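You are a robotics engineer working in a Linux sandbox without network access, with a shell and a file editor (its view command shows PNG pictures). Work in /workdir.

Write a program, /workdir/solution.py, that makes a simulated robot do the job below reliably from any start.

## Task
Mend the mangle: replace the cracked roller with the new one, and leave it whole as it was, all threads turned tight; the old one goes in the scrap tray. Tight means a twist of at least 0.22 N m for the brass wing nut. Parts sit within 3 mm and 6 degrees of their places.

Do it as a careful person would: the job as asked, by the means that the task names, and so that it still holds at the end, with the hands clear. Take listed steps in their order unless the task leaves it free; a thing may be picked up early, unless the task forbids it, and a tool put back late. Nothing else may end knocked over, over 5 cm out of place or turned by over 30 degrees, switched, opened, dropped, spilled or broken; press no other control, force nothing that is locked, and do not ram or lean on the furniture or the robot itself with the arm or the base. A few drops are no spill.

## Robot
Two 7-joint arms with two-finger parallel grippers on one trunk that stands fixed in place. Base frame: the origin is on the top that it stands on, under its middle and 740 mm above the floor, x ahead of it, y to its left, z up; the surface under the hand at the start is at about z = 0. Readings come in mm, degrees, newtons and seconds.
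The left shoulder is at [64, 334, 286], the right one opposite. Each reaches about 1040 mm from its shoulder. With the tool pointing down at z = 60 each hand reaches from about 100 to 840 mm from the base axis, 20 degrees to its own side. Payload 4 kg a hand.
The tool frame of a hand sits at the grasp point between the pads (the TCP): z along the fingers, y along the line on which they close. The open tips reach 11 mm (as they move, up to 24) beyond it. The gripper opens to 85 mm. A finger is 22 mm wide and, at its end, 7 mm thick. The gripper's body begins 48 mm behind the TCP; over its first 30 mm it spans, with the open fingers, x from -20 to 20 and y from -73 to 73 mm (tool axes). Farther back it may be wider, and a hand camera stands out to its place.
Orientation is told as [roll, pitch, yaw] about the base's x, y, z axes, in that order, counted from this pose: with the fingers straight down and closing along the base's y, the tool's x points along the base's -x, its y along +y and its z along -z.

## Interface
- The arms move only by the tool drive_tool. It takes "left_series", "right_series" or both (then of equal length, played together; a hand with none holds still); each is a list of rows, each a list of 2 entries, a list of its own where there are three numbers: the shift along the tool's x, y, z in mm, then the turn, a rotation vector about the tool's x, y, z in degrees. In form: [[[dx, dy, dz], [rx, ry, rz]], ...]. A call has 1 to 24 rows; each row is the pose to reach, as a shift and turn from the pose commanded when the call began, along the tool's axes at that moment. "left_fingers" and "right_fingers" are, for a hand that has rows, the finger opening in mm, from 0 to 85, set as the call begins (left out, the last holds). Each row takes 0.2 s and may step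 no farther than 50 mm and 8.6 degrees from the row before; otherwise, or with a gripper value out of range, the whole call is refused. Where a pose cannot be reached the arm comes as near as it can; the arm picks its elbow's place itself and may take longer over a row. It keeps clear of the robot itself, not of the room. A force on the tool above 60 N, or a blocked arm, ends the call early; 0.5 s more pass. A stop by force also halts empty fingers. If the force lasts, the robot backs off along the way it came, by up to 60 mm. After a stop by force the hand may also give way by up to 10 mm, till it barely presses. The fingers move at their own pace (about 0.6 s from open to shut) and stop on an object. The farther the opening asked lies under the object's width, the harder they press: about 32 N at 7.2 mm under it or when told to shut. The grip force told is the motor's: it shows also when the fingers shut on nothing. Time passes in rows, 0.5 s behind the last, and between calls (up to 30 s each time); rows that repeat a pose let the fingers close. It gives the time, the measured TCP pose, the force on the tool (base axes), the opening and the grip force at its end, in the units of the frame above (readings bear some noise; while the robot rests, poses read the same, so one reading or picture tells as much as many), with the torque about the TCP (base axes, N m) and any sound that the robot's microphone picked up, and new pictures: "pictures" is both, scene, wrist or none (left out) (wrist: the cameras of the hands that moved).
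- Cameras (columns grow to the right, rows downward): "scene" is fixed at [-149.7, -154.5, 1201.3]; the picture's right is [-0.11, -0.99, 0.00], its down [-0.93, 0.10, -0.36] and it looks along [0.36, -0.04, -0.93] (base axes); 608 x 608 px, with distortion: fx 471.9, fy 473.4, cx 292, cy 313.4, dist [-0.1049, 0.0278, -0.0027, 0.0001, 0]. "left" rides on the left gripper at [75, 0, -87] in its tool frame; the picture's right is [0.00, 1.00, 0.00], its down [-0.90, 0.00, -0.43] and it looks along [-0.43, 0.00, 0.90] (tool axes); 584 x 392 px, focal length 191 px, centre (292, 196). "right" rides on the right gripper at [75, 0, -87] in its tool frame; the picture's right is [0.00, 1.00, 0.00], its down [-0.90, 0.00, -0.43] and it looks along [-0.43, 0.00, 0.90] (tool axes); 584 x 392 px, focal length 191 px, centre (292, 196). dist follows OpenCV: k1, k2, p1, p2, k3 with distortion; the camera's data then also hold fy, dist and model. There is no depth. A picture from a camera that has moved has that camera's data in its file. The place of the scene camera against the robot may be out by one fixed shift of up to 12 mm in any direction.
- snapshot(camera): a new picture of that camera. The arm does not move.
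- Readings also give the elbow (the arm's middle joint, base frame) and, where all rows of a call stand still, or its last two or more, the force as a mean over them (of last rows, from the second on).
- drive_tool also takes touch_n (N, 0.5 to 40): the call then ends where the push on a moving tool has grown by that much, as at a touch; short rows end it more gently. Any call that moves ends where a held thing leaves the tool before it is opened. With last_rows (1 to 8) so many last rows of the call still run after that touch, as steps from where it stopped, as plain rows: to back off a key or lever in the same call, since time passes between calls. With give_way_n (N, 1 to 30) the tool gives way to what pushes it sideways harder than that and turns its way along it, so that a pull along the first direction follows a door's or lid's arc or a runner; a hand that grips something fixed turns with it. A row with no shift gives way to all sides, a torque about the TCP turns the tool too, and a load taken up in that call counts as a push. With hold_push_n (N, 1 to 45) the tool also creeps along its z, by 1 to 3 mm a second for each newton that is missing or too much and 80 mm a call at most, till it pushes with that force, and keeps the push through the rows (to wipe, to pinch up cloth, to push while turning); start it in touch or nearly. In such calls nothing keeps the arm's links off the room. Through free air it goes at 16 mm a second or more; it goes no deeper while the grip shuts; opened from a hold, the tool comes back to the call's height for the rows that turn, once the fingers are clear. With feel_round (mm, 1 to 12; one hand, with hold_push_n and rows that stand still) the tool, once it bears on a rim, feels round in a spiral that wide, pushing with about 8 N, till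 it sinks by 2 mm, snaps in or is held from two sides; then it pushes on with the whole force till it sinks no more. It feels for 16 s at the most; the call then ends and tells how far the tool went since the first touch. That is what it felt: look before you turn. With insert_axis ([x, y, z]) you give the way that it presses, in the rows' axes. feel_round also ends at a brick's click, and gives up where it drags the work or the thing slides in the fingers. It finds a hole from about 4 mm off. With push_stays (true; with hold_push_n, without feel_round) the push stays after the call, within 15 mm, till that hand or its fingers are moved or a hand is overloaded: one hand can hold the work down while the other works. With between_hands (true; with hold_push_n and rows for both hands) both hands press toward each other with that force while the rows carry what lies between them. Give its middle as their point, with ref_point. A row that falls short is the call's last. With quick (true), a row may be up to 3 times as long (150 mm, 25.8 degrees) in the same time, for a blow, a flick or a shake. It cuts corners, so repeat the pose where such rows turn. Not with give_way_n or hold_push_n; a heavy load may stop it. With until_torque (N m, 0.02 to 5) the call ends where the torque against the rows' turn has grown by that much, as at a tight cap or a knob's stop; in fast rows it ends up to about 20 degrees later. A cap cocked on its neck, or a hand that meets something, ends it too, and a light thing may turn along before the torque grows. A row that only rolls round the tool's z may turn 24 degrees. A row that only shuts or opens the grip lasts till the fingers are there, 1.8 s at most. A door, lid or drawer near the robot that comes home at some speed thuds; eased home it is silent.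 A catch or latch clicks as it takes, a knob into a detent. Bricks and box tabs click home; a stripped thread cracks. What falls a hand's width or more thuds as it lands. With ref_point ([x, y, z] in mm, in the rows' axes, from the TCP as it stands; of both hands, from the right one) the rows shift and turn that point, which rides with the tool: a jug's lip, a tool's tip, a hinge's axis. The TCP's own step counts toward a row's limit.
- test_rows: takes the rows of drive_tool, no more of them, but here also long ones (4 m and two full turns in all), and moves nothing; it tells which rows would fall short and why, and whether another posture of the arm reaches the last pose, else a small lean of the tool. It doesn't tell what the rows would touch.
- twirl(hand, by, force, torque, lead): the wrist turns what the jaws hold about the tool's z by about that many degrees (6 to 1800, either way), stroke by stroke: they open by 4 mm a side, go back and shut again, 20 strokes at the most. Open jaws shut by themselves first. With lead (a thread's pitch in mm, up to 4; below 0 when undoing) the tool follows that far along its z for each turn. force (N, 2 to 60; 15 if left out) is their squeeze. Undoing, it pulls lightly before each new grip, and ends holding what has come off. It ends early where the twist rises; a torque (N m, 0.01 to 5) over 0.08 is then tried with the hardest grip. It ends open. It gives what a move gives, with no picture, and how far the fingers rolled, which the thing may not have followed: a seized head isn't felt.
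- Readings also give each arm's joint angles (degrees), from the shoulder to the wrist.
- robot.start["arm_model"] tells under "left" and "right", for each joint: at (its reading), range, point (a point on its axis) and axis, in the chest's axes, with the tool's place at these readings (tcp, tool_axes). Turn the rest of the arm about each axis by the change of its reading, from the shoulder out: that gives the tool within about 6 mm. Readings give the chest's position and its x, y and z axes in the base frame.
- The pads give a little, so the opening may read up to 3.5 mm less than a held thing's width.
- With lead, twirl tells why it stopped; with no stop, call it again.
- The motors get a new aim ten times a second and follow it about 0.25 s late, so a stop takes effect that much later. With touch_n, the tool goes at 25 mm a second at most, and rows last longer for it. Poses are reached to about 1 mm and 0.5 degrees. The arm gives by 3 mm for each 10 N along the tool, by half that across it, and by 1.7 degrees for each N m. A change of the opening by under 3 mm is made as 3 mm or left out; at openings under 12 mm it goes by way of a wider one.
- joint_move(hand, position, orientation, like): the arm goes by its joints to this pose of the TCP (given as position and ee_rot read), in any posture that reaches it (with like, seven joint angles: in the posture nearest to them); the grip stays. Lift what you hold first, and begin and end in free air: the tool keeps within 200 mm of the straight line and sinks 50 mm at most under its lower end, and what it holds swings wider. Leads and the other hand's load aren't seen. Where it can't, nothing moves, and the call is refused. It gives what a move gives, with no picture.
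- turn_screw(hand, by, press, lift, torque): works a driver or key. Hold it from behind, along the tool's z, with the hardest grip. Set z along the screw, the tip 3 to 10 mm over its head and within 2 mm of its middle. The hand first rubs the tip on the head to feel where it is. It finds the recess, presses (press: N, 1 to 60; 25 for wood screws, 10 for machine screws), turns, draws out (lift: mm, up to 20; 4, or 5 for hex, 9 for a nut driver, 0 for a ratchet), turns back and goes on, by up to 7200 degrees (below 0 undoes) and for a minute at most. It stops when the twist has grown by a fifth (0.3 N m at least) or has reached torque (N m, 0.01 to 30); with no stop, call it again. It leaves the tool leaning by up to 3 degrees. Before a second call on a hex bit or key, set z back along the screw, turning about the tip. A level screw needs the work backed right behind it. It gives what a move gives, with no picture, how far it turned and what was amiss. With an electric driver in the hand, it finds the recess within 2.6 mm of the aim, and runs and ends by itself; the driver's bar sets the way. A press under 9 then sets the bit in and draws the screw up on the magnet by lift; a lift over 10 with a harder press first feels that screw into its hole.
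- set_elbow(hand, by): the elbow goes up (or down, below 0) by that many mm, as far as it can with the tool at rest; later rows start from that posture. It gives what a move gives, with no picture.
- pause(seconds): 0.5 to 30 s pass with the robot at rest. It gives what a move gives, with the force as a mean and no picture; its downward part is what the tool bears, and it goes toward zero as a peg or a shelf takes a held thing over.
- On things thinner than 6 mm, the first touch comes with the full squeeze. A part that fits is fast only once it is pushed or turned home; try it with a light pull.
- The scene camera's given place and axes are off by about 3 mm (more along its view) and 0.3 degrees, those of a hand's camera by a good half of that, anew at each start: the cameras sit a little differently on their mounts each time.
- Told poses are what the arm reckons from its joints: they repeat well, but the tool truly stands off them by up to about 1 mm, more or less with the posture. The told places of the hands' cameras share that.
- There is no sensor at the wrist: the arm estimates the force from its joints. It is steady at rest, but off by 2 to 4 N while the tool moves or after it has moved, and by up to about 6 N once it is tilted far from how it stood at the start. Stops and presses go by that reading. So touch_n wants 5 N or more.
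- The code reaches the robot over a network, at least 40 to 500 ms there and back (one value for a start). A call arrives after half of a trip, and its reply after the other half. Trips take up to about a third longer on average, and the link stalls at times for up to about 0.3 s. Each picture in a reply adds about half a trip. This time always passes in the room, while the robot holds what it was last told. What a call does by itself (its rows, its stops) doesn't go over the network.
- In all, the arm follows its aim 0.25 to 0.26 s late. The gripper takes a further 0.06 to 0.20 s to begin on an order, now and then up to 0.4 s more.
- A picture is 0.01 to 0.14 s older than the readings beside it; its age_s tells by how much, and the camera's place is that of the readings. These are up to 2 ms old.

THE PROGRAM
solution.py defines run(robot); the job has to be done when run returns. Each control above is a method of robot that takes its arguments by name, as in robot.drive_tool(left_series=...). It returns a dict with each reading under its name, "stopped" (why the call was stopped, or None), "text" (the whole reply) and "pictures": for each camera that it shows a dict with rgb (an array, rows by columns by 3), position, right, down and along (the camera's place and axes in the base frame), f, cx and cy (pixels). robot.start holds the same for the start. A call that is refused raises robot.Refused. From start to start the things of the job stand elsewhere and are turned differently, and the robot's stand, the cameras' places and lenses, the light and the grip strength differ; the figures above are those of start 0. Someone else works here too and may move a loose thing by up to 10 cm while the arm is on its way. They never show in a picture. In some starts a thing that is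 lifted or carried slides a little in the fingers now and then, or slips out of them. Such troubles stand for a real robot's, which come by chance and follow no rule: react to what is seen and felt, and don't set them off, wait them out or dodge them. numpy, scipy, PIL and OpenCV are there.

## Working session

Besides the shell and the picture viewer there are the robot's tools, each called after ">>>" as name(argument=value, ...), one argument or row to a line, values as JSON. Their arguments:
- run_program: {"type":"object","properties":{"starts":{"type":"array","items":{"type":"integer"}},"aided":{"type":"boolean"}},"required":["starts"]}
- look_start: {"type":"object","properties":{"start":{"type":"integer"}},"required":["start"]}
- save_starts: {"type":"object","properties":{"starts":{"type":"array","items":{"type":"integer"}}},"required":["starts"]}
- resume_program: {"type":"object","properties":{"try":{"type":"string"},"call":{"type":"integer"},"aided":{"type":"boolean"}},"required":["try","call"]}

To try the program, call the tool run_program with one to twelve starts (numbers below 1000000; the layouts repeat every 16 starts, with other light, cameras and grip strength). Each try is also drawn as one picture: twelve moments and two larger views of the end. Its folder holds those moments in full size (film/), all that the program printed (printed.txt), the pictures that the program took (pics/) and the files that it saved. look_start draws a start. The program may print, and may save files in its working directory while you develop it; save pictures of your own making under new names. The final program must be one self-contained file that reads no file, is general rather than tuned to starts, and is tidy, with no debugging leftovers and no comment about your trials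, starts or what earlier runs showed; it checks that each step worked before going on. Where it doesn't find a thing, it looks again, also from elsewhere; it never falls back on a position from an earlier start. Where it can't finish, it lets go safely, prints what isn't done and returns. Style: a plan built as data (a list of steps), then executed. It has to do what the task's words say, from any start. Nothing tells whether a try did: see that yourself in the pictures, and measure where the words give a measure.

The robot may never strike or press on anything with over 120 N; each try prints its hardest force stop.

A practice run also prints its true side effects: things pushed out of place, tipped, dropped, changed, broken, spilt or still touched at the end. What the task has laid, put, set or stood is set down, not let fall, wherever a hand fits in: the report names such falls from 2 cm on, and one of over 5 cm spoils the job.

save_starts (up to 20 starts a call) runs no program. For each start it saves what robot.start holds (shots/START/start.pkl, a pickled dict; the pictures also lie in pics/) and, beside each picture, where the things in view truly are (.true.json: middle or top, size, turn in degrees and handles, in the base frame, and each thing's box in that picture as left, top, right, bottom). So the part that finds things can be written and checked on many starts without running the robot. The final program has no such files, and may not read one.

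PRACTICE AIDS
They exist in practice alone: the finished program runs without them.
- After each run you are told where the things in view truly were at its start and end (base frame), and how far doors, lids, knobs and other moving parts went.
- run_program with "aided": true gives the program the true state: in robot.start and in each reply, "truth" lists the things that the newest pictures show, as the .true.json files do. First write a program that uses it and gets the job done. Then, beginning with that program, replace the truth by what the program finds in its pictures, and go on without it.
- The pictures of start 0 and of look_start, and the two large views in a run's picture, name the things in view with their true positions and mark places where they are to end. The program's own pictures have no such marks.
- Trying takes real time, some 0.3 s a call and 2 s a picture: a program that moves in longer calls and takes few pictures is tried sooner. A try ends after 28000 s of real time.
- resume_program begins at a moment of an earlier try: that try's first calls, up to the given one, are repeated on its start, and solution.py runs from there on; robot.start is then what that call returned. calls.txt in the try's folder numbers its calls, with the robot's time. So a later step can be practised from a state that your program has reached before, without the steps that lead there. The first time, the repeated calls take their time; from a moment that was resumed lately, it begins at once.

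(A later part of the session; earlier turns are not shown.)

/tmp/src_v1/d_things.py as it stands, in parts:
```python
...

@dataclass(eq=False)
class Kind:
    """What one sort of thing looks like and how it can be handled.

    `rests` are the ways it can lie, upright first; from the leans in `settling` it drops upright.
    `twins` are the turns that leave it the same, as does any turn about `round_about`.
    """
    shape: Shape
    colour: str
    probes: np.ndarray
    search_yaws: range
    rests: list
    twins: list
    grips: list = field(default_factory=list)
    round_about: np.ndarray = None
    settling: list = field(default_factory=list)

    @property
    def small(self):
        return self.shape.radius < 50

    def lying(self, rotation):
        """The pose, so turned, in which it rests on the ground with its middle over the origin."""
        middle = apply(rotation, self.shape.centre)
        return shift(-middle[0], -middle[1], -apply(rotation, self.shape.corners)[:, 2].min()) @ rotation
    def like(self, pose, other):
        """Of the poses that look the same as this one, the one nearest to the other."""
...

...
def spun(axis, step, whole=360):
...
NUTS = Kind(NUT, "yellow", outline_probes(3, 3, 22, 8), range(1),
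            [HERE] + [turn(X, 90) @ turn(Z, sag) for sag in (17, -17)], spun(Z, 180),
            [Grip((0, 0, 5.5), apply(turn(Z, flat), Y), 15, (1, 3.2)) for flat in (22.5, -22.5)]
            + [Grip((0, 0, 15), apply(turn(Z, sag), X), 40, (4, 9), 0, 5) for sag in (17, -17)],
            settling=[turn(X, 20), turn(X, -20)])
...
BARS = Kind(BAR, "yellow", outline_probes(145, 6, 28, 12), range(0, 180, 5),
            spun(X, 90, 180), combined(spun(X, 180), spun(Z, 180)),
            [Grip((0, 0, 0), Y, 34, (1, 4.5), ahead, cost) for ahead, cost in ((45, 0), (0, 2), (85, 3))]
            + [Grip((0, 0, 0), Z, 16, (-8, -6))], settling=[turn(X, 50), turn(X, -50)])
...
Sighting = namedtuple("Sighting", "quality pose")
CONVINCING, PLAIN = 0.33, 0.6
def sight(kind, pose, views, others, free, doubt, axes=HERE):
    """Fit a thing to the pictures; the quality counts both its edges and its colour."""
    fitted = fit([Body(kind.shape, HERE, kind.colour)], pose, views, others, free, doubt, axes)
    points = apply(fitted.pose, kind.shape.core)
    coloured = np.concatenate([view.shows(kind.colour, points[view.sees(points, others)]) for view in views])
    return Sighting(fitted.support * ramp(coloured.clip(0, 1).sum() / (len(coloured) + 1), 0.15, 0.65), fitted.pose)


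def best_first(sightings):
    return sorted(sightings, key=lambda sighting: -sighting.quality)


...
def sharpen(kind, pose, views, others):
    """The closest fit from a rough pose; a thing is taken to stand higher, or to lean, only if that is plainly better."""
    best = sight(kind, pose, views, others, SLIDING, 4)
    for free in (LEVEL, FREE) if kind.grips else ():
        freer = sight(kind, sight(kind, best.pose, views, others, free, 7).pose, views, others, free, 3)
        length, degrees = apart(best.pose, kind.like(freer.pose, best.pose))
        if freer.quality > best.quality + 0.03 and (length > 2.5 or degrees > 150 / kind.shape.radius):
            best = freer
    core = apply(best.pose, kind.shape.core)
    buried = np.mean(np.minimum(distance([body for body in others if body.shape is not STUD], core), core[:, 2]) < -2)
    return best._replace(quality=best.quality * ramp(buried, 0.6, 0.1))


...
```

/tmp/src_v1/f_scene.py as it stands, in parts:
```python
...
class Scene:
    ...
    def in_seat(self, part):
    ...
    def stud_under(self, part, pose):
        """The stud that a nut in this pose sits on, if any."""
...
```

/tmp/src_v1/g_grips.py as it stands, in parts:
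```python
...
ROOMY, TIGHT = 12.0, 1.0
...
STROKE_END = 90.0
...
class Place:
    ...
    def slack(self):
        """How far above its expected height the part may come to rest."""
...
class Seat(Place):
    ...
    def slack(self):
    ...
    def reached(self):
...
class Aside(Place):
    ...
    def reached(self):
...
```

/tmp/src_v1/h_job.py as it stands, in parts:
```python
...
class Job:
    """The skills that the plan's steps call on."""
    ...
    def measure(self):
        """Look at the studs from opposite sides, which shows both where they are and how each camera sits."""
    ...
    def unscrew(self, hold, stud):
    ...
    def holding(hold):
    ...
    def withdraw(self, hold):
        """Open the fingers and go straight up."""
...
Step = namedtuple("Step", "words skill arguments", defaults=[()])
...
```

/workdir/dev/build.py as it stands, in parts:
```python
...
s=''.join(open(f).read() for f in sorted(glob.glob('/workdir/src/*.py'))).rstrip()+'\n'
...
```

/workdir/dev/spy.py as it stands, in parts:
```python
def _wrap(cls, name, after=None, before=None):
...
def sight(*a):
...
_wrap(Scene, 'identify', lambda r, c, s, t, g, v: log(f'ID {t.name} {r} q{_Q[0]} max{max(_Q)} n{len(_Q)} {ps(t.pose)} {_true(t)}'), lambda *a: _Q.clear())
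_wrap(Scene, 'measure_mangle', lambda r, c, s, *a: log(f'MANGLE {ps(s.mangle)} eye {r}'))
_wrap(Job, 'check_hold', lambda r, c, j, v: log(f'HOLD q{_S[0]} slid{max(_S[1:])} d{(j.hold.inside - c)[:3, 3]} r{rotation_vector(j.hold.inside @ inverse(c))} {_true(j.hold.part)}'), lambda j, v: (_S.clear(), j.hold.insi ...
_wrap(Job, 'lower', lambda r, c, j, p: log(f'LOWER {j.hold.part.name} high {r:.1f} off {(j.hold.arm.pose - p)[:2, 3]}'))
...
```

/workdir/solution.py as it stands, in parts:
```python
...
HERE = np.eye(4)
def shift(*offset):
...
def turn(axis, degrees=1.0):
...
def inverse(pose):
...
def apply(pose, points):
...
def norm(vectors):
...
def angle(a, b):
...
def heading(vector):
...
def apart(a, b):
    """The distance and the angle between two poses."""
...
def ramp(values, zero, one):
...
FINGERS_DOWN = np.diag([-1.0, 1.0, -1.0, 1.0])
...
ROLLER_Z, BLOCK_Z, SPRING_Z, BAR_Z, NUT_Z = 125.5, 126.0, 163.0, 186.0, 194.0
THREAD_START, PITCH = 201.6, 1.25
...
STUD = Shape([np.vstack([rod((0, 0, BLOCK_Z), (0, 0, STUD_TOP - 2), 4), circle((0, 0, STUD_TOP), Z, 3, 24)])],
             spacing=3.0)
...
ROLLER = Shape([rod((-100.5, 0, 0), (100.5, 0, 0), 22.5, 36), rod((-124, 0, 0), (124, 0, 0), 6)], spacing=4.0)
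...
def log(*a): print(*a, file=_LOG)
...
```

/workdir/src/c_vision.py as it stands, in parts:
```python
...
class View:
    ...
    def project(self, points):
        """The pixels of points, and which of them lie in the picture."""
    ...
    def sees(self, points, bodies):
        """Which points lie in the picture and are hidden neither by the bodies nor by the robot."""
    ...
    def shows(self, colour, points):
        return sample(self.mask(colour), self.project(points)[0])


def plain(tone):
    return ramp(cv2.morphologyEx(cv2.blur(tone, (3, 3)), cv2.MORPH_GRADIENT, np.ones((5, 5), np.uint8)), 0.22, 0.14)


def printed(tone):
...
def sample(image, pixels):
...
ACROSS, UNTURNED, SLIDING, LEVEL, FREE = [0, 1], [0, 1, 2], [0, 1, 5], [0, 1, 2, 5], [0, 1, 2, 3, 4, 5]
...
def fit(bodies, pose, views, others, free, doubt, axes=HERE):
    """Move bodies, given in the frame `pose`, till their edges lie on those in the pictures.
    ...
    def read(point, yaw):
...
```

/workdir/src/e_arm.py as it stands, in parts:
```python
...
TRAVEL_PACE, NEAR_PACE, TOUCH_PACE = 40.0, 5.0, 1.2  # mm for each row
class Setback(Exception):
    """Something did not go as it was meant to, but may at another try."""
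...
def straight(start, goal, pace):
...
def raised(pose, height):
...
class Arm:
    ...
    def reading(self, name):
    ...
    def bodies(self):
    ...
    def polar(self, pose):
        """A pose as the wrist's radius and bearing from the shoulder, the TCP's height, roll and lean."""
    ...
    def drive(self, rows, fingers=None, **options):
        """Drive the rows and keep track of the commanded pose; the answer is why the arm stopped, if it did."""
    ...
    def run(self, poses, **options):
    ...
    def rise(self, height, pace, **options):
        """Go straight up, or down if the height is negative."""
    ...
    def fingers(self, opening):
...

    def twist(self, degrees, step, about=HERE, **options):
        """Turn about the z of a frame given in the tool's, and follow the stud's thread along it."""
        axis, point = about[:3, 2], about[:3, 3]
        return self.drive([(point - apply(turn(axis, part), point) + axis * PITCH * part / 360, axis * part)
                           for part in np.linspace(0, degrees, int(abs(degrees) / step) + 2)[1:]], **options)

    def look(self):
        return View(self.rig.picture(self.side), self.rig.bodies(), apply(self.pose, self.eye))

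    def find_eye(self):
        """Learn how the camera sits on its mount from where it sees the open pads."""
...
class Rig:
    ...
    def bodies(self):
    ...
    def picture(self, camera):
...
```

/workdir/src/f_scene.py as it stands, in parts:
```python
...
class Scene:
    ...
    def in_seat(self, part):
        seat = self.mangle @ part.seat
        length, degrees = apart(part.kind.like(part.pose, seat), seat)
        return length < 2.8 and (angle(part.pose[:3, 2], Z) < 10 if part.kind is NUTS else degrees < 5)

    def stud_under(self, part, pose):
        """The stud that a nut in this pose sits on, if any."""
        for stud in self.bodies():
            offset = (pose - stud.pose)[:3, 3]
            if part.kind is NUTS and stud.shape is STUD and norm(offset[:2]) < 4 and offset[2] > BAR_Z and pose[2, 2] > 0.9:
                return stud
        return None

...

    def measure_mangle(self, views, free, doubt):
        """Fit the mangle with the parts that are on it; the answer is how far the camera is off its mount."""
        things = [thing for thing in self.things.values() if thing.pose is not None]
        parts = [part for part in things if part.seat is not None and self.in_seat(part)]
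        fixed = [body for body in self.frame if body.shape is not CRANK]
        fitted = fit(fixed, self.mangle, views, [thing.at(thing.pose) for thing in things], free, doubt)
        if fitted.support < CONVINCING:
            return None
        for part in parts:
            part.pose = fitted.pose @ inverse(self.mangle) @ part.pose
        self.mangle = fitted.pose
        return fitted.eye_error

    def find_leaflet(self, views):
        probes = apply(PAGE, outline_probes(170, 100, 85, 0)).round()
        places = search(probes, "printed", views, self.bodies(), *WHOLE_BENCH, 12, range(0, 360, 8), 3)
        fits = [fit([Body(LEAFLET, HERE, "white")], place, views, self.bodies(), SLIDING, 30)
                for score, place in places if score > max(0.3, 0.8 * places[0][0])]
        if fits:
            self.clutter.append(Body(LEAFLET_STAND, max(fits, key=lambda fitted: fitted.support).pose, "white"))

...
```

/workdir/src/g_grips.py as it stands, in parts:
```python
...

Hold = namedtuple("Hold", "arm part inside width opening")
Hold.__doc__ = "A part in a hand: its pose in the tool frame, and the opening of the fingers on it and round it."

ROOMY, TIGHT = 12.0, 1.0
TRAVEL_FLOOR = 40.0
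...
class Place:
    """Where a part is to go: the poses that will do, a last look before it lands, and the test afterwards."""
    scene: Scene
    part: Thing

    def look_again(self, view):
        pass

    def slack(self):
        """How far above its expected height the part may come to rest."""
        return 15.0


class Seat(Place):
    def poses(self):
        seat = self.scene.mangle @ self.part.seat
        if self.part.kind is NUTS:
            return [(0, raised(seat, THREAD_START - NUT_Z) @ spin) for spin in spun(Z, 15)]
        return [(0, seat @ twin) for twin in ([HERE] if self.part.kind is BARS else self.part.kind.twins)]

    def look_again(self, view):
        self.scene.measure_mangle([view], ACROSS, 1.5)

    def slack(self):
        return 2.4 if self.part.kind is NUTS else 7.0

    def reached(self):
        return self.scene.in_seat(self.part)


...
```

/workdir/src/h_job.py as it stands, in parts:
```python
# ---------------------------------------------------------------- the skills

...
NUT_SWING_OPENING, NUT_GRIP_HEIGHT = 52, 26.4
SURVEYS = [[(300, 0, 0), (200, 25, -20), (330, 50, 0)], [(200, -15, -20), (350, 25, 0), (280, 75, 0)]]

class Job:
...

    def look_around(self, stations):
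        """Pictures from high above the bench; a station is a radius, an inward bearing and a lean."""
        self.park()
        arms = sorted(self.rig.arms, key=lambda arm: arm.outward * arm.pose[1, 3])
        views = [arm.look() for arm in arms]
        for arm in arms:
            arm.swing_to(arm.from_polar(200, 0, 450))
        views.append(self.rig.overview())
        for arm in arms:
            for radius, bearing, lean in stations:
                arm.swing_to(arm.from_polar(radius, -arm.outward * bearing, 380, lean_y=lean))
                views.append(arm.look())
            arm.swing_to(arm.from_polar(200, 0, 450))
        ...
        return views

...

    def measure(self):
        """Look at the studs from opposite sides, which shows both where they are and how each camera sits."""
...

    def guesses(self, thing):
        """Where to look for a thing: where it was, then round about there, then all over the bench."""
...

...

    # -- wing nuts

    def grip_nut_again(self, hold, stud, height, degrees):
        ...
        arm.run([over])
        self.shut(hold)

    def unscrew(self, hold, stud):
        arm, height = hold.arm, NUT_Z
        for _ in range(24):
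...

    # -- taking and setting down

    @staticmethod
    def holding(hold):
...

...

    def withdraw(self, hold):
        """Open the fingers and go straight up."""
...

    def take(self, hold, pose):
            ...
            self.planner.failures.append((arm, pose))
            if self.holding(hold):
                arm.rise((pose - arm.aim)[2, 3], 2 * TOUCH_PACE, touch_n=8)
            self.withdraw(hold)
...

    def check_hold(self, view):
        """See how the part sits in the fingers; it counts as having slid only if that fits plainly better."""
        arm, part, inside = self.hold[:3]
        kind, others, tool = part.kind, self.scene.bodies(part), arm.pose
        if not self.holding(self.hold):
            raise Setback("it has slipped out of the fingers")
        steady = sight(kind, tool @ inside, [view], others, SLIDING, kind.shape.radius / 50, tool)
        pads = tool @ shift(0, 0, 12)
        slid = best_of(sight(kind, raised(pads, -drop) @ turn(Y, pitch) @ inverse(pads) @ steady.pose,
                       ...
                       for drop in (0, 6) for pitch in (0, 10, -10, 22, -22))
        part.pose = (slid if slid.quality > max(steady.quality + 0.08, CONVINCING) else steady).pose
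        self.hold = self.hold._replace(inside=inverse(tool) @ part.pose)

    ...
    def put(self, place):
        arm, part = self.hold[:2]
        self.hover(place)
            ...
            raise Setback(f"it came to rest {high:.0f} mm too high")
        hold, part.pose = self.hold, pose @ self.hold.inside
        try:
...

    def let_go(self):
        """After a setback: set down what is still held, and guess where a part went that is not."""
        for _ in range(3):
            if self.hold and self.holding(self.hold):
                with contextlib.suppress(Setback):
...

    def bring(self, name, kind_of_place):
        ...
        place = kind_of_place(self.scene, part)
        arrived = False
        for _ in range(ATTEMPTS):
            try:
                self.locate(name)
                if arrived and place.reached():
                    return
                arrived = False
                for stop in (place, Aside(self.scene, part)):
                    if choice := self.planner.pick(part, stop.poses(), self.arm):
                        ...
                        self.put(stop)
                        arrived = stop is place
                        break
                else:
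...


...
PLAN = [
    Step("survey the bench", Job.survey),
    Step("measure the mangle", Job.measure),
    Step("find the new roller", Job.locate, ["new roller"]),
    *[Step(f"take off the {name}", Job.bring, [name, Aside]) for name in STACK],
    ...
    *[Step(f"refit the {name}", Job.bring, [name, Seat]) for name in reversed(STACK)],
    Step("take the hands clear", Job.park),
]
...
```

```bash
cd /workdir; cat > dev/ed.py <<'E'
def sub(f,a,b):
    f='/workdir/'+f; s=open(f).read(); assert s.count(a)==1,(f,a,s.count(a)); open(f,'w').write(s.replace(a,b))
def cut(f,a,b,new=''):
    f='/workdir/'+f; s=open(f).read(); assert s.count(a)==1,(f,a,s.count(a)); i=s.index(a); j=s.index(b,i); open(f,'w').write(s[:i]+new+s[j:])
E
python - <<'E'
exec(open('/workdir/dev/ed.py').read())
f='src/d_things.py'
cut(f,'    points = apply(fitted.pose, kind.shape.core)','def best_first','''    core, coloured = apply(fitted.pose, kind.shape.core), []
    for view in views:
        coloured += list(view.shows(kind.colour, core)[view.sees(core, others) & ~view.glares(core)].clip(0, 1))
    return Sighting(fitted.support * ramp((sum(coloured) + 0.5) / (len(coloured) + 1), 0.15, 0.65), fitted.pose)


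''')
cut(f,'        length, degrees = apart(best.pose, kind.like','            best = freer','''        moved = norm(apply(kind.like(freer.pose, best.pose) - best.pose, kind.shape.corners)).max()
        if freer.quality > best.quality + (0.05 if moved > 5 else 0.15):
''')
sub('src/c_vision.py','''self.project(points)[0])


def plain''','''self.project(points)[0])

    def glares(self, points):
        return sample(self.smooth, self.project(points)[0])[:, 1] > 250


def plain''')
f='src/f_scene.py'
cut(f,'        return length < 2.8','\n    def stud_under','''        lean = angle(part.pose[:3, 2], Z) if part.kind is NUTS else degrees
        return length < (2.4 if part.kind.shape is ROLLER else 3.5) and lean < 7
''')
cut(f,'    def measure_mangle','    def find_leaflet','''    def mangle_by_studs(self, view):
        """Where the mangle is by the studs in a close picture."""
        studs = [body for body in self.frame if body.shape is STUD]
        fitted = fit(studs, self.mangle, [view], [body for body in self.bodies() if body.shape is not STUD], ACROSS, 2)
        return fitted.pose if fitted.support > CONVINCING else self.mangle

''')
f='src/g_grips.py'
sub(f,'''    part: Thing

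''','''    part: Thing
    landed: bool = False

''')
cut(f,'class Seat(Place)','    def slack(self):\n        return 2.4','''class Seat(Place):
    correction = HERE

    def poses(self):
        seat = self.correction @ self.scene.mangle @ self.part.seat
        if self.part.kind is NUTS:
            return [(0, raised(seat, THREAD_START - NUT_Z) @ spin) for spin in spun(Z, 15)]
        return [(0, seat @ twin) for twin in ([HERE] if self.part.kind is BARS else self.part.kind.twins)]

    def look_again(self, view):
        if self.part.kind.small:
            self.correction = self.scene.mangle_by_studs(view) @ inverse(self.scene.mangle)

''')
sub(f,'''        return self.scene.in_seat(self.part)''','''        """A nut may look seated and yet be loose, so it also has to have been screwed on to the end."""
        return self.scene.in_seat(self.part) and (self.landed or self.part.kind is not NUTS)''')
cut(f,'Hold = namedtuple','ROOMY, TIGHT','''@dataclass
class Hold:
    """A part in a hand: its pose in the tool frame, and the opening of the fingers on it and round it."""
    arm: Arm
    part: Thing
    inside: np.ndarray
    width: int
    opening: int

    @property
    def firm(self):
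        return abs(self.arm.opening - self.width) < 3.5

    def shut(self):
        self.arm.fingers(0)
        if not self.firm:
            raise Setback(f"the fingers shut to {self.arm.opening:.0f} mm, not {self.width} mm")

    def check(self):
        if not self.firm:
            raise Setback("it has slipped out of the fingers")


''')
f='src/e_arm.py'
cut(f,'    def twist(self','    def look(self','''    def twist(self, degrees, step, centre, offset, **options):
        """Turn anticlockwise about the upright line through a point, and meanwhile move by an offset."""
        shares = np.linspace(0, 1, int(abs(degrees) / step) + 2)[1:]
        poses = [shift(centre + share * offset) @ turn(Z, share * degrees) @ shift(-centre) @ self.aim for share in shares]
        axis = -Z if step > 8 else self.aim[2, :3]
        return self.drive([((inverse(self.aim) @ pose)[:3, 3], axis * share * degrees)
                           for share, pose in zip(shares, poses)], **options)

''')
f='src/h_job.py'
cut(f,'    def measure(self)','    def guesses')
sub(f,'''    def look_around(self''','''    def find_eyes(self):
        for arm in self.rig.arms:
            arm.find_eye()

    def look_around(self''')
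cut(f,'    # -- wing nuts','    def withdraw','''    # -- taking and setting down

''')
cut(f,'# ---------------------------------------------------------------- the skills','SURVEYS =','''# ---------------------------------------------------------------- turning a wing nut

TIGHT_TORQUE = 0.5  # N m; the reading is rough, so this is well above the 0.22 asked for
NUT_SWING_OPENING, NUT_GRIP_HEIGHT = 52, 26.4


class Turning:
    """A hand that turns a nut on its stud, half a turn at a time, and so feels where the stud truly is."""

    def __init__(self, hold, nut):
        self.hold, self.arm, self.nut = hold, hold.arm, nut[:3, 3].copy()
        self.idle_torques = [self.torque]

    @property
    def torque(self):
        return self.arm.reading("ft_torque")[2]

    @property
    def roll(self):
        return self.arm.polar(self.arm.aim)[3]

    def stroke(self, degrees, step, **options):
        """Turn the nut and follow it along the thread; the answer is why the hand stopped, if it did."""
        arm = self.arm
        start, roll = arm.pose, self.roll
        step = step if angle(arm.aim[:3, 2], -Z) < 0.6 else min(step, 8)
        stopped = arm.twist(degrees, step, self.nut, Z * PITCH * degrees / 360, **options)
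        motion, turned = arm.pose @ inverse(start), self.roll - roll
        if abs(turned) > 120:
            self.nut[:2] += np.linalg.solve(np.eye(2) - motion[:2, :2], (apply(motion, self.nut) - self.nut)[:2])
        self.nut[2] = np.clip(self.nut[2] + PITCH * turned / 360, NUT_Z, THREAD_START)
        return stopped

    def grip_again(self, degrees):
        """Open the fingers, turn the hand back, and shut them on the nut's boss."""
        arm = self.arm
        arm.fingers(NUT_SWING_OPENING)
        self.idle_torques.append(self.torque)
        over = shift(self.nut + NUT_GRIP_HEIGHT * Z) @ turn(Z, heading(arm.aim[:, 1]) - 90 + degrees) @ FINGERS_DOWN
        if stopped := arm.twist(degrees, 23, arm.aim[:3, 3], (over - arm.aim)[:3, 3]):
            raise Setback(stopped)
        if apart(arm.aim, over)[1] > 0.4:
            arm.run(straight(arm.aim, over, NEAR_PACE))
        self.idle_torques.append(self.torque)
        self.hold.shut()

    def comes_off(self):
        arm, rest = self.arm, self.arm.aim
        arm.run([raised(rest, 5)] * 2)
        if arm.pose[2, 3] > rest[2, 3] + 3.2:
            return True
        arm.run([rest])
        return False

    def off(self):
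        for _ in range(24):
            if stopped := self.stroke(max(STROKE_END - self.roll, 0), 20):
                raise Setback(stopped)
            if self.nut[2] > THREAD_START - PITCH and self.comes_off():
                return
            self.grip_again(-180)
        raise Setback("the nut does not come off")

    def tighten(self):
        """Go on in small steps, reading the twist at rest; the answer is whether the nut became tight."""
        twists = [0.0]
        for _ in range(12):
            self.stroke(-3, 2)
            twists.append(self.torque - np.mean(self.idle_torques[-6:]))
            if np.mean(twists[-2:]) > TIGHT_TORQUE:
                return True
        return False

    def on(self):
        self.arm.run([raised(self.arm.aim, -0.7)])
        for _ in range(24):
            if self.roll < 10 - STROKE_END:
                self.grip_again(180)
            nearly_down = self.nut[2] < NUT_Z + 2
            if self.stroke(-min(self.roll + STROKE_END, 190), 8 if nearly_down else 20, until_torque=0.4) and self.tighten():
                if self.nut[2] > NUT_Z + 2:
                    raise Setback("the nut binds before it is down")
                return
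        raise Setback("the nut does not become tight")


# ---------------------------------------------------------------- the skills

ATTEMPTS = 8
''')
sub(f,'''            self.shut(hold)
            if stud := self.scene.stud_under(part, part.pose):
                self.unscrew(hold, stud)
''','''            hold.shut()
            if stud := self.scene.stud_under(part, part.pose):
                turning = Turning(hold, part.pose)
                turning.off()
                self.scene.mangle = shift(*0.7 * (turning.nut[:2] - stud.pose[:2, 3]), 0) @ self.scene.mangle
''')
sub(f,'''            if self.holding(hold):
                arm.rise((pose''','''            if hold.firm:
                arm.rise((pose''')
cut(f,'        arm, part, inside = self.hold[:3]','        pads = tool','''        hold, part = self.hold, self.hold.part
        kind, others, tool = part.kind, self.scene.bodies(part), hold.arm.pose
        hold.check()
        steady = sight(kind, tool @ hold.inside, [view], others, LEVEL, 3, tool)
''')
sub(f,'steady.quality + 0.08','steady.quality + 0.1')
sub(f,'self.hold = self.hold._replace(inside=inverse(tool) @ part.pose)','hold.inside = inverse(tool) @ part.pose')
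sub(f,'''        if not self.holding(self.hold):
            raise Setback("it has slipped out of the fingers")
        return (arm''','''        self.hold.check()
        return (arm''')
sub(f,'arm, part = self.hold[:2]','hold, arm, part = self.hold, self.hold.arm, self.hold.part')
cut(f,'        hold, part.pose = self.hold, pose @','    def let_go','''        part.pose = pose @ hold.inside
        try:
            if self.scene.stud_under(part, part.pose):
                Turning(hold, raised(arm.pose, -high) @ hold.inside).on()
                part.pose = self.scene.mangle @ part.seat
        finally:
            self.withdraw(hold)
        place.landed = True

''')
sub(f,'if self.hold and self.holding(self.hold):','if self.hold and self.hold.firm:')
sub(f,'if self.holding(hold):','if hold.firm:')
sub(f,'''        arrived = False
        for _ in range(ATT''','''        for _ in range(ATT''')
sub(f,'''                if arrived and place.reached():
                    return
                arrived = False
''','''                if place.reached():
                    return
                place.landed = False
''')
sub(f,'''                        arrived = stop is place
''','')
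sub(f,'''    Step("survey the bench", Job.survey),
    Step("measure the mangle", Job.measure),
''','''    Step("find how the hands' cameras sit", Job.find_eyes),
    Step("survey the bench", Job.survey),
''')
sub(f,'''    Step("take the hands clear"''','''    Step("see that the cracked roller is still in the scrap tray", Job.bring, ["cracked roller", ScrapTray]),
    Step("take the hands clear"''')
f='dev/spy.py'
cut(f,"_wrap(Scene, 'measure_mangle'","_wrap(Job, 'check_hold'","""_wrap(Scene, 'mangle_by_studs', lambda r, c, s, *a: log(f'STUDS {(r - s.mangle)[:2, 3]}'))
_wrap(Turning, 'off', lambda r, c, t: log(f'OFF {t.nut} strokes {len(t.idle_torques) // 2 + 1}'))
_wrap(Turning, 'tighten', lambda r, c, t: log(f'TIGHT {r} {t.nut} T{t.torque} idle{np.mean(t.idle_torques[-6:]):.2f} w{t.arm.opening} strokes {len(t.idle_torques) // 2 + 1}'))
""")
E
python dev/build.py hook spy; python -m pyflakes solution.py 2>&1 | head; cat dev/t_scene.py dev/t_plan.py
```

```text
1705 lines
python3.13: No module named pyflakes
import sys; sys.path.insert(0,'/workdir/dev')
from t_search import *
for s in map(int,sys.argv[1:]):
    V=[ld(f'011_start{s}/v{i:03d}') for i in range(1,10)]
    t=time.time(); S=Scene(V[0].rig.trunk)
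    S.find_mangle(V); print(s,'M',ps(S.mangle)[:-9],end=' ')
    S.find_leaflet(V)
    for n in ('scrap tray','new roller','roller rest','new roller'):
        c=S.candidates(S.things[n],V,*WHOLE_BENCH,4); print(' ',n[:3],[(p[0][:3,3].astype(int).tolist(),int(heading(p[0][:,0]))) for p in c[:1]],end='')
        S.things[n].pose=c[0][0] if c else None
    S.map_bench(V); print(' clutter',len(S.clutter),round(time.time()-t,1))
    pickle.dump((S.mangle,{n:t.pose for n,t in S.things.items()},[(None if b.shape is LEAFLET_STAND else b.shape.corners,b.pose) for b in S.clutter],S.walls,S.bare,S.top),open(f'/tmp/scene{s}.pkl','wb'))
import sys; sys.path.insert(0,'/workdir/dev')
from lib import *
def setup(s):
    v=ld(f'011_start{s}/v003'); rig=v.rig; S=Scene(rig.trunk)
    S.mangle,P,C,S.walls,S.bare,S.top=pickle.load(open(f'/tmp/scene{s}.pkl','rb'))
    for n,p in P.items(): S.things[n].pose=p
    S.clutter=[Body(LEAFLET_STAND if c is None else Shape([c]),p) for c,p in C]
    pl=Planner(rig,S)
    for a in rig.arms:
        T=pl.parking(a); a.aim=T; j=[a.shoulder,a.elbow(T),apply(T,-WRIST_TO_TCP*Z)]
        a.parked=[Body(l,shift(x)@turn(swing(Z,y-x))) for l,x,y in zip(ARM_LINKS,j,j[1:])]+[Body(hand(85),T)]
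    return rig,S,pl
def pp(a,T): return f"{T[:3,3].round().astype(int)}{a.polar(T)[[0,3,4,5]].round().astype(int)}".replace('  ',' ').replace('  ',' ')
def bmap(S):
    r=S.room(None); im=np.repeat(np.clip(60+r*3,0,255)[...,None],3,2).astype(np.uint8); im[~S.bare]=(0,0,120); im[~S.top]=0; im[S.footprints(S.bodies()+S.trunk)]=(220,60,0); return im[::-1,::-1]
if __name__=='__main__':
  ims=[]
  for s in map(int,sys.argv[1:]):
    rig,S,pl=setup(s); busy=None; print('==',s,[round(a.polar(a.aim)[1]) for a in rig.arms])
    for st in PLAN:
        if st.skill is not Job.bring: continue
        n,P=st.arguments; part=S.things[n]; t=time.time()
        for _ in range(3):
            vp=pl.viewpoints(part,part.pose,busy); busy=vp[0]
            for stop in (P(S,part),Aside(S,part)):
                c=pl.pick(part,stop.poses(),busy)
                if c: break
            if not c: print(n,'NONE'); break
            h,T=c; a=h.arm; busy=a; cost,L=pl.landing(h,stop.poses())
            a.aim=pl.clear_above(a,T,h.width,h); G=pl.clear_above(a,L,h.width,h)
            try: w=pl.way(a,G,h.width,h); w=round(w[0][-1][2,3])
            except Setback: w='NOWAY'
            if cost>2.5 or angle(T[:3,2],-Z)>5 or angle(L[:3,2],-Z)>5 or w=='NOWAY' or time.time()-t>6 or (G-L)[2,3]>110 or (a.aim-T)[2,3]>110 or vp[1][0][2,3]-T[2,3]>110: print(n[:3]+n[-9:-8],type(stop).__name__[:2],vp[0].side[0],int(vp[1][0][2,3]),a.side[0],h.opening,pp(a,T),'->',pp(a,L),f'c{cost:.1f} up{(a.aim-T)[2,3]:.0f} {(G-L)[2,3]:.0f} h{w} {time.time()-t:.1f}s')
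            part.pose=L@h.inside; a.aim=G
            if isinstance(stop,P): break
    ims.append(bmap(S))
  mont(ims,f'/workdir/dev/p{sys.argv[1]}.png',3,1.8,labels=sys.argv[1:])
```

```bash
cd /workdir; sed -i 's/from t_search import \*/from lib import */' dev/t_scene.py; (python dev/t_scene.py 0 1 2 3 4 5 > /tmp/s1.txt 2>&1 & python dev/t_scene.py 7 8 9 11 14 15 > /tmp/s2.txt 2>&1; wait); cat /tmp/s1.txt /tmp/s2.txt;  (python dev/t_plan.py 0 1 2 > /tmp/s1.txt 2>&1 & python dev/t_plan.py 7 9 11 > /tmp/s2.txt 2>&1; wait); cat /tmp/s1.txt /tmp/s2.txt | cut -c1-130
```

```text
0 M [ 245.7  -249.07    0.  ] yaw 90.1   scr [([169, -610, 0], 0)]  new [([236, -58, 22], 2)]  rol [([204, 76, 0], 90)]  new [([236, -58, 22], 2)] clutter 3 9.4
1 M [ 193.9 -199.2    0. ] yaw 90.0   scr [([118, -561, 0], 0)]  new [([73, 108, 22], 5)]  rol [([70, 144, 0], 96)]  new [([75, 106, 27], 6)] clutter 3 9.3
2 M [245.76 149.59   0.  ] yaw 89.9   scr [([170, -213, 0], 0)]  new [([81, 141, 22], 26)]  rol [([206, 474, 0], 90)]  new [([81, 141, 22], 26)] clutter 3 9.6
3 M [ 245.44 -300.5     0.  ] yaw 89.8   scr [([166, -660, 0], -1)]  new [([182, -48, 22], 0)]  rol [([184, -8, 0], 89)]  new [([183, -48, 27], 0)] clutter 3 9.3
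4 M [ 244.12 -249.37    0.  ] yaw 90.1   scr [([167, -611, 0], 0)]  new [([224, 64, 22], 18)]  rol [([213, 102, 0], 108)]  new [([225, 64, 27], 18)] clutter 3 9.2
5 M [ 193.91 -300.75    0.  ] yaw 89.9   scr [([114, -660, 0], 0)]  new [([203, -14, 22], 149)]  rol [([224, 18, 0], 59)]  new [([204, -15, 27], 149)] clutter 3 9.1
7 M [ 194.85 -200.68    0.  ] yaw 90.1   scr [([118, -562, 0], 0)]  new [([89, 111, 22], 4)]  rol [([88, 148, 0], 94)]  new [([90, 109, 27], 4)] clutter 3 9.3
8 M [ 196.05 -250.34    0.  ] yaw 90.0   scr [([115, -613, 0], 0)]  new [([209, -36, 22], 6)]  rol [([156, 74, 0], 90)]  new [([209, -36, 22], 6)] clutter 3 9.1
9 M [ 194.4  -198.72    0.  ] yaw 89.9   scr [([120, -560, 0], 0)]  new [([202, 0, 22], 0)]  rol [([154, 126, 0], 89)]  new [([202, 0, 22], 0)] clutter 3 8.8
11 M [245.43 150.26   0.  ] yaw 90.0   scr [([169, -211, 0], 0)]  new [([333, 287, 22], 86)]  rol [([205, 476, 0], 90)]  new [([333, 287, 22], 86)] clutter 3 8.9
14 M [ 243.85 -249.26    0.  ] yaw 90.1   scr [([166, -612, 0], 0)]  new [([110, -144, 22], 87)]  rol [([203, 75, 0], 89)]  new [([110, -144, 22], 87)] clutter 3 8.9
15 M [ 245.02 -199.55    0.  ] yaw 90.1   scr [([169, -561, 0], 0)]  new [([254, 99, 22], 157)]  rol [([267, 140, 0], 156)]  new [([254, 98, 27], 156)] clutter 3 9.1
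== 0 [0, -70]
newe Se l 119 l 65 [193 -57 34][335 80 8 -14] -> [ 246 -205 137][516 -21 -4 -9] c0.7 up124 100 h258 3.3s
== 1 [0, -70]
sprc As r 196 r 41 [ 197 -340 182][191 3 -1 10] -> [ 380 -337 34][323 82 -10 1] c0.7 up76 58 h258 0.9s
bloc As r 178 r 52 [ 194 -343 157][214 -39 19 23] -> [ 350 -593 31][509 -35 17 25] c2.2 up94 58 h251 3.8s
crae Sc r 312 r 54 [ 194 -189 137][236 35 -6 8] -> [ 128 -562 38][262 62 -9 5] c0.9 up100 52 h237 1.1s
newe Se r 164 r 65 [ 83 107 39][438 -80 0 0] -> [ 194 -191 137][193 44 0 0] c0.5 up58 100 h257 1.6s
bloc Se r 92 r 52 [ 350 -593 31][509 -35 17 25] -> [ 194 -343 157][214 -39 19 23] c2.6 up58 94 h189 1.7s
sprc Se r 88 r 41 [ 382 -343 34][353 -50 8 6] -> [ 197 -340 182][191 3 -1 10] c0.8 up58 76 h172 1.2s
crae Sc r 163 r 54 [ 128 -562 38][262 62 -9 5] -> [ 128 -562 38][262 62 -9 5] c0.9 up52 52 h90 1.0s
== 2 [70, -20]
newe Se r 159 r 65 [ 89 143 34][420 -56 7 -10] -> [246 158 137][522 21 0 0] c0.0 up58 100 h112 1.0s
== 7 [20, -70]
sprc As r 196 r 41 [ 198 -342 182][192 4 -1 10] -> [ 348 -643 34][444 -66 9 4] c0.7 up76 58 h258 0.6s
bloc As r 178 r 52 [ 195 -344 157][217 -39 19 23] -> [ 97 -730 31][417 -73 29 9] c2.3 up94 58 h251 3.1s
crae Sc r 222 r 54 [ 195 -191 137][235 35 -6 8] -> [ 129 -563 38][262 63 -9 5] c0.9 up88 52 h225 1.3s
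bloc Se r 92 r 52 [ 97 -730 31][417 -73 29 9] -> [ 195 -344 157][217 -39 19 23] c2.6 up58 94 h189 1.6s
sprc Se r 88 r 41 [ 348 -643 34][444 -66 9 4] -> [ 198 -342 182][192 4 -1 10] c0.8 up58 76 h92 0.8s
crae Sc r 163 r 54 [ 129 -563 38][262 63 -9 5] -> [ 129 -563 38][262 63 -9 5] c0.9 up52 52 h90 1.1s
== 9 [0, -70]
sprc As r 196 r 41 [ 197 -340 182][191 3 0 10] -> [ 348 -643 34][444 -66 9 4] c0.7 up76 58 h258 0.6s
bloc As r 178 r 52 [ 194 -343 157][214 -39 19 23] -> [ 97 -700 31][388 -72 29 9] c2.2 up94 58 h251 2.7s
crae Sc r 222 r 54 [ 194 -189 137][237 34 -6 8] -> [ 130 -560 38][262 62 -9 5] c0.9 up100 52 h237 1.2s
newe Se l 119 l 65 [211 4 33][251 53 -15 -19] -> [ 194 -207 137][553 -14 0 0] c0.0 up118 100 h271 2.0s
bloc Se r 92 r 52 [ 97 -700 31][388 -72 29 9] -> [ 194 -343 157][214 -39 19 23] c2.6 up58 94 h189 1.5s
sprc Se r 88 r 41 [ 348 -643 34][444 -66 9 4] -> [ 197 -340 182][191 3 0 10] c0.8 up58 76 h92 0.7s
crae Sc r 163 r 54 [ 130 -560 38][262 62 -9 5] -> [ 130 -560 38][262 62 -9 5] c0.9 up52 52 h90 1.1s
== 11 [70, -20]
newe Se l 269 l 65 [337 260 34][419 -77 4 26] -> [245 123 138][320 -35 6 8] c0.7 up58 88 h232 2.2s
```

>>> run_program(
  starts=[0,1,2,3,5,6,7,8,9,11,14,15],
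  aided=true,
)

```text
start 0: the program crashed; ended at 206 s after 96 calls; force stops 0; side effects: mangle wing0 is still touched; picture: runs/013_start0/film.png
truly, at the start (base frame, mm): new roller middle [237.0, -59.0, 23.0], turned -178.0 degrees; pressure bar middle [245.0, -250.0, 186.0], turned -90.0 degrees; bearing block middle [245.0, -119.0, 137.0], turned 90.0 degrees; bearing block middle [245.0, -380.0, 137.0], turned -90.0 degrees; brass wing nut middle [245.0, -109.0, 204.0], turned -90.0 degrees; brass wing nut middle [245.0, -391.0, 204.0], turned -90.0 degrees; cracked roller middle [245.0, -250.0, 126.0], turned -90.0 degrees; mangle scrap top [170.0, -610.0, 4.0], turned -90.0 degrees; mangle leaflet middle [476.0, 173.0, 133.0], turned -90.0 degrees; table mangle crank middle [245.0, -282.0, 74.0], turned to 0.0 degrees (shut 0.0, open 360.0)
truly, at the end (base frame, mm): new roller middle [237.0, -59.0, 23.0], turned -178.0 degrees; pressure bar middle [245.0, -250.0, 186.0], turned -90.0 degrees; bearing block middle [245.0, -119.0, 137.0], turned 90.0 degrees; bearing block middle [245.0, -380.0, 137.0], turned -90.0 degrees; brass wing nut middle [439.0, -161.0, 68.0], turned -30.0 degrees; brass wing nut middle [245.0, -391.0, 204.0], turned -90.0 degrees; cracked roller middle [245.0, -250.0, 126.0], turned -90.0 degrees; mangle scrap top [170.0, -610.0, 4.0], turned -90.0 degrees; table mangle crank middle [245.0, -282.0, 74.0], turned to 0.0 degrees (shut 0.0, open 360.0); mangle leaflet middle [476.0, 173.0, 133.0], turned -90.0 degrees; roller rest middle [205.0, 75.0, 6.0], turned -90.0 degrees
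truly, parts that move: table mangle crank turns from 0 (shut) to 360 (open) degrees: 0 at the start, 0 to 0 on the way, 0 at the end
Traceback (most recent call last):
  File "solution.py", line 1605, in run
    step.skill(job, *step.arguments)
    ~~~~~~~~~~^^^^^^^^^^^^^^^^^^^^^^
  File "solution.py", line 1703, in skill
    return getattr(Job, step.skill.__name__)(j, *a)
           ~~~~~~~~~~~~~~~~~~~~~~~~~~~~~~~~~^^^^^^^
  File "solution.py", line 1571, in bring
    self.put(stop)
    ~~~~~~~~^^^^^^
  File "solution.py", line 1652, in wrapped
    try: r = f(*a, **k)
             ~^^^^^^^^^
  File "solution.py", line 1523, in put
    view = arm.look()
  File "solution.py", line 816, in look
    return View(self.rig.picture(self.side), self.rig.bodies(), apply(self.pose, self.eye))
                ~~~~~~~~~~~~~~~~^^^^^^^^^^^
  File "solution.py", line 852, in picture
    return self.call("snapshot", camera=camera)["pictures"][camera]
           ~~~~~~~~~^^^^^^^^^^^^^^^^^^^^^^^^^^^
  File "solution.py", line 1637, in _logged
    if 'state' in _N: p['state'] = _N['state']()
                                   ~~~~~~~~~~~^^
  File "solution.py", line 1700, in <lambda>
    _N['state'] = lambda: _state(j)
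                          ~~~~~~^^^
  File "solution.py", line 1685, in _state
    return dict(mangle=S.mangle, poses={n: t.pose for n, t in S.things.items()}, hold=j.hold and (j.hold.arm.side, j.hold.part.name, *j.hold[2:]))
                                                                                                                                      ~~~~~~^^^^
TypeError: 'Hold' object is not subscriptable

start 1: the program crashed; ended at 179 s after 96 calls; force stops 0; side effects: mangle wing0 is still touched; picture: runs/013_start1/film.png
truly, at the start (base frame, mm): new roller middle [78.0, 104.0, 28.0], turned 7.0 degrees; pressure bar middle [195.0, -200.0, 186.0], turned -90.0 degrees; bearing block middle [195.0, -69.0, 137.0], turned 90.0 degrees; coil spring middle [195.0, -59.0, 163.0], turned -90.0 degrees; bearing block middle [195.0, -330.0, 137.0], turned -90.0 degrees; coil spring middle [195.0, -341.0, 163.0], turned -90.0 degrees; brass wing nut middle [195.0, -59.0, 204.0], turned -90.0 degrees; brass wing nut middle [195.0, -341.0, 204.0], turned -90.0 degrees; cracked roller middle [195.0, -200.0, 126.0], turned -90.0 degrees; mangle scrap top [120.0, -560.0, 4.0], turned -90.0 degrees; mangle leaflet middle [382.0, 183.0, 133.0], turned -93.0 degrees
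truly, at the end (base frame, mm): new roller middle [78.0, 104.0, 28.0], turned 7.0 degrees; pressure bar middle [195.0, -200.0, 186.0], turned -90.0 degrees; bearing block middle [195.0, -69.0, 137.0], turned 90.0 degrees; coil spring middle [195.0, -59.0, 163.0], turned -90.0 degrees; bearing block middle [195.0, -330.0, 137.0], turned -90.0 degrees; coil spring middle [195.0, -341.0, 163.0], turned -90.0 degrees; brass wing nut middle [380.0, -161.0, 67.0], turned -91.0 degrees; brass wing nut middle [195.0, -341.0, 204.0], turned -90.0 degrees; cracked roller middle [195.0, -200.0, 126.0], turned -90.0 degrees; mangle scrap top [120.0, -560.0, 4.0], turned -90.0 degrees; table mangle crank middle [195.0, -232.0, 74.0], turned to 0.0 degrees (shut 0.0, open 360.0); mangle leaflet middle [382.0, 183.0, 133.0], turned -93.0 degrees; roller rest middle [74.0, 143.0, 6.0], turned -83.0 degrees; scrap tray middle [120.0, -560.0, 14.0], turned -90.0 degrees
truly, parts that move: table mangle crank turns from 0 (shut) to 360 (open) degrees: 0 at the start, 0 to 0 on the way, 0 at the end
Traceback (most recent call last):
  File "solution.py", line 1605, in run
    step.skill(job, *step.arguments)
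    ~~~~~~~~~~^^^^^^^^^^^^^^^^^^^^^^
  File "solution.py", line 1703, in skill
    return getattr(Job, step.skill.__name__)(j, *a)
           ~~~~~~~~~~~~~~~~~~~~~~~~~~~~~~~~~^^^^^^^
  File "solution.py", line 1571, in bring
    self.put(stop)
    ~~~~~~~~^^^^^^
  File "solution.py", line 1652, in wrapped
    try: r = f(*a, **k)
             ~^^^^^^^^^
  File "solution.py", line 1523, in put
    view = arm.look()
  File "solution.py", line 816, in look
    return View(self.rig.picture(self.side), self.rig.bodies(), apply(self.pose, self.eye))
                ~~~~~~~~~~~~~~~~^^^^^^^^^^^
  File "solution.py", line 852, in picture
    return self.call("snapshot", camera=camera)["pictures"][camera]
           ~~~~~~~~~^^^^^^^^^^^^^^^^^^^^^^^^^^^
  File "solution.py", line 1637, in _logged
    if 'state' in _N: p['state'] = _N['state']()
                                   ~~~~~~~~~~~^^
  File "solution.py", line 1700, in <lambda>
    _N['state'] = lambda: _state(j)
                          ~~~~~~^^^
  File "solution.py", line 1685, in _state
    return dict(mangle=S.mangle, poses={n: t.pose for n, t in S.things.items()}, hold=j.hold and (j.hold.arm.side, j.hold.part.name, *j.hold[2:]))
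                                                                                                                                      ~~~~~~^^^^
TypeError: 'Hold' object is not subscriptable

start 2: the program crashed; ended at 214 s after 101 calls; force stops 0; side effects: mangle wing0 is still touched; picture: runs/013_start2/film.png
truly, at the start (base frame, mm): new roller middle [81.0, 142.0, 23.0], turned -153.0 degrees; pressure bar middle [245.0, 150.0, 186.0], turned -90.0 degrees; bearing block middle [245.0, 281.0, 137.0], turned 90.0 degrees; bearing block middle [245.0, 20.0, 137.0], turned -90.0 degrees; brass wing nut middle [245.0, 291.0, 204.0], turned -90.0 degrees; brass wing nut middle [245.0, 9.0, 204.0], turned -90.0 degrees; cracked roller middle [245.0, 150.0, 126.0], turned -90.0 degrees; mangle scrap top [170.0, -210.0, 4.0], turned -90.0 degrees; table mangle crank middle [245.0, 118.0, 74.0], turned to 0.0 degrees (shut 0.0, open 360.0)
truly, at the end (base frame, mm): new roller middle [81.0, 142.0, 23.0], turned -153.0 degrees; pressure bar middle [245.0, 150.0, 186.0], turned -90.0 degrees; bearing block middle [245.0, 281.0, 137.0], turned 90.0 degrees; bearing block middle [245.0, 20.0, 137.0], turned -90.0 degrees; coil spring middle [245.0, 9.0, 163.0], turned -90.0 degrees; brass wing nut middle [441.0, 198.0, 69.0], turned -30.0 degrees; brass wing nut middle [245.0, 9.0, 204.0], turned -90.0 degrees; cracked roller middle [245.0, 150.0, 126.0], turned -90.0 degrees; mangle scrap top [170.0, -210.0, 4.0], turned -90.0 degrees; table mangle crank middle [245.0, 118.0, 74.0], turned to 0.0 degrees (shut 0.0, open 360.0); mangle leaflet middle [492.0, 529.0, 133.0], turned -88.0 degrees; roller rest middle [205.0, 475.0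, 6.0], turned -90.0 degrees
truly, parts that move: table mangle crank turns from 0 (shut) to 360 (open) degrees: 0 at the start, 0 to 0 on the way, 0 at the end
Traceback (most recent call last):
  File "solution.py", line 1605, in run
    step.skill(job, *step.arguments)
    ~~~~~~~~~~^^^^^^^^^^^^^^^^^^^^^^
  File "solution.py", line 1703, in skill
    return getattr(Job, step.skill.__name__)(j, *a)
           ~~~~~~~~~~~~~~~~~~~~~~~~~~~~~~~~~^^^^^^^
  File "solution.py", line 1571, in bring
    self.put(stop)
    ~~~~~~~~^^^^^^
  File "solution.py", line 1652, in wrapped
    try: r = f(*a, **k)
             ~^^^^^^^^^
  File "solution.py", line 1523, in put
    view = arm.look()
  File "solution.py", line 816, in look
    return View(self.rig.picture(self.side), self.rig.bodies(), apply(self.pose, self.eye))
                ~~~~~~~~~~~~~~~~^^^^^^^^^^^
  File "solution.py", line 852, in picture
    return self.call("snapshot", camera=camera)["pictures"][camera]
           ~~~~~~~~~^^^^^^^^^^^^^^^^^^^^^^^^^^^
  File "solution.py", line 1637, in _logged
    if 'state' in _N: p['state'] = _N['state']()
                                   ~~~~~~~~~~~^^
  File "solution.py", line 1700, in <lambda>
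    _N['state'] = lambda: _state(j)
                          ~~~~~~^^^
  File "solution.py", line 1685, in _state
    return dict(mangle=S.mangle, poses={n: t.pose for n, t in S.things.items()}, hold=j.hold and (j.hold.arm.side, j.hold.part.name, *j.hold[2:]))
                                                                                                                                      ~~~~~~^^^^
TypeError: 'Hold' object is not subscriptable

start 3: the program crashed; ended at 211 s after 96 calls; force stops 0; side effects: mangle wing0 is still touched; picture: runs/013_start3/film.png
truly, at the start (base frame, mm): new roller middle [184.0, -48.0, 28.0], turned -1.0 degrees; pressure bar middle [245.0, -300.0, 186.0], turned -90.0 degrees; bearing block middle [245.0, -169.0, 137.0], turned 90.0 degrees; coil spring middle [245.0, -159.0, 163.0], turned -90.0 degrees; bearing block middle [245.0, -431.0, 137.0], turned -90.0 degrees; coil spring middle [245.0, -441.0, 163.0], turned -90.0 degrees; brass wing nut middle [245.0, -159.0, 204.0], turned -90.0 degrees; brass wing nut middle [245.0, -441.0, 204.0], turned -90.0 degrees; cracked roller middle [245.0, -300.0, 126.0], turned -90.0 degrees; mangle scrap top [170.0, -660.0, 4.0], turned -90.0 degrees; mangle leaflet middle [449.0, 70.0, 133.0], turned -84.0 degrees; table mangle crank middle [245.0, -333.0, 74.0], turned to 0.0 degrees (shut 0.0, open 360.0); roller rest middle [185.0, -9.0, 6.0], turned -91.0 degrees
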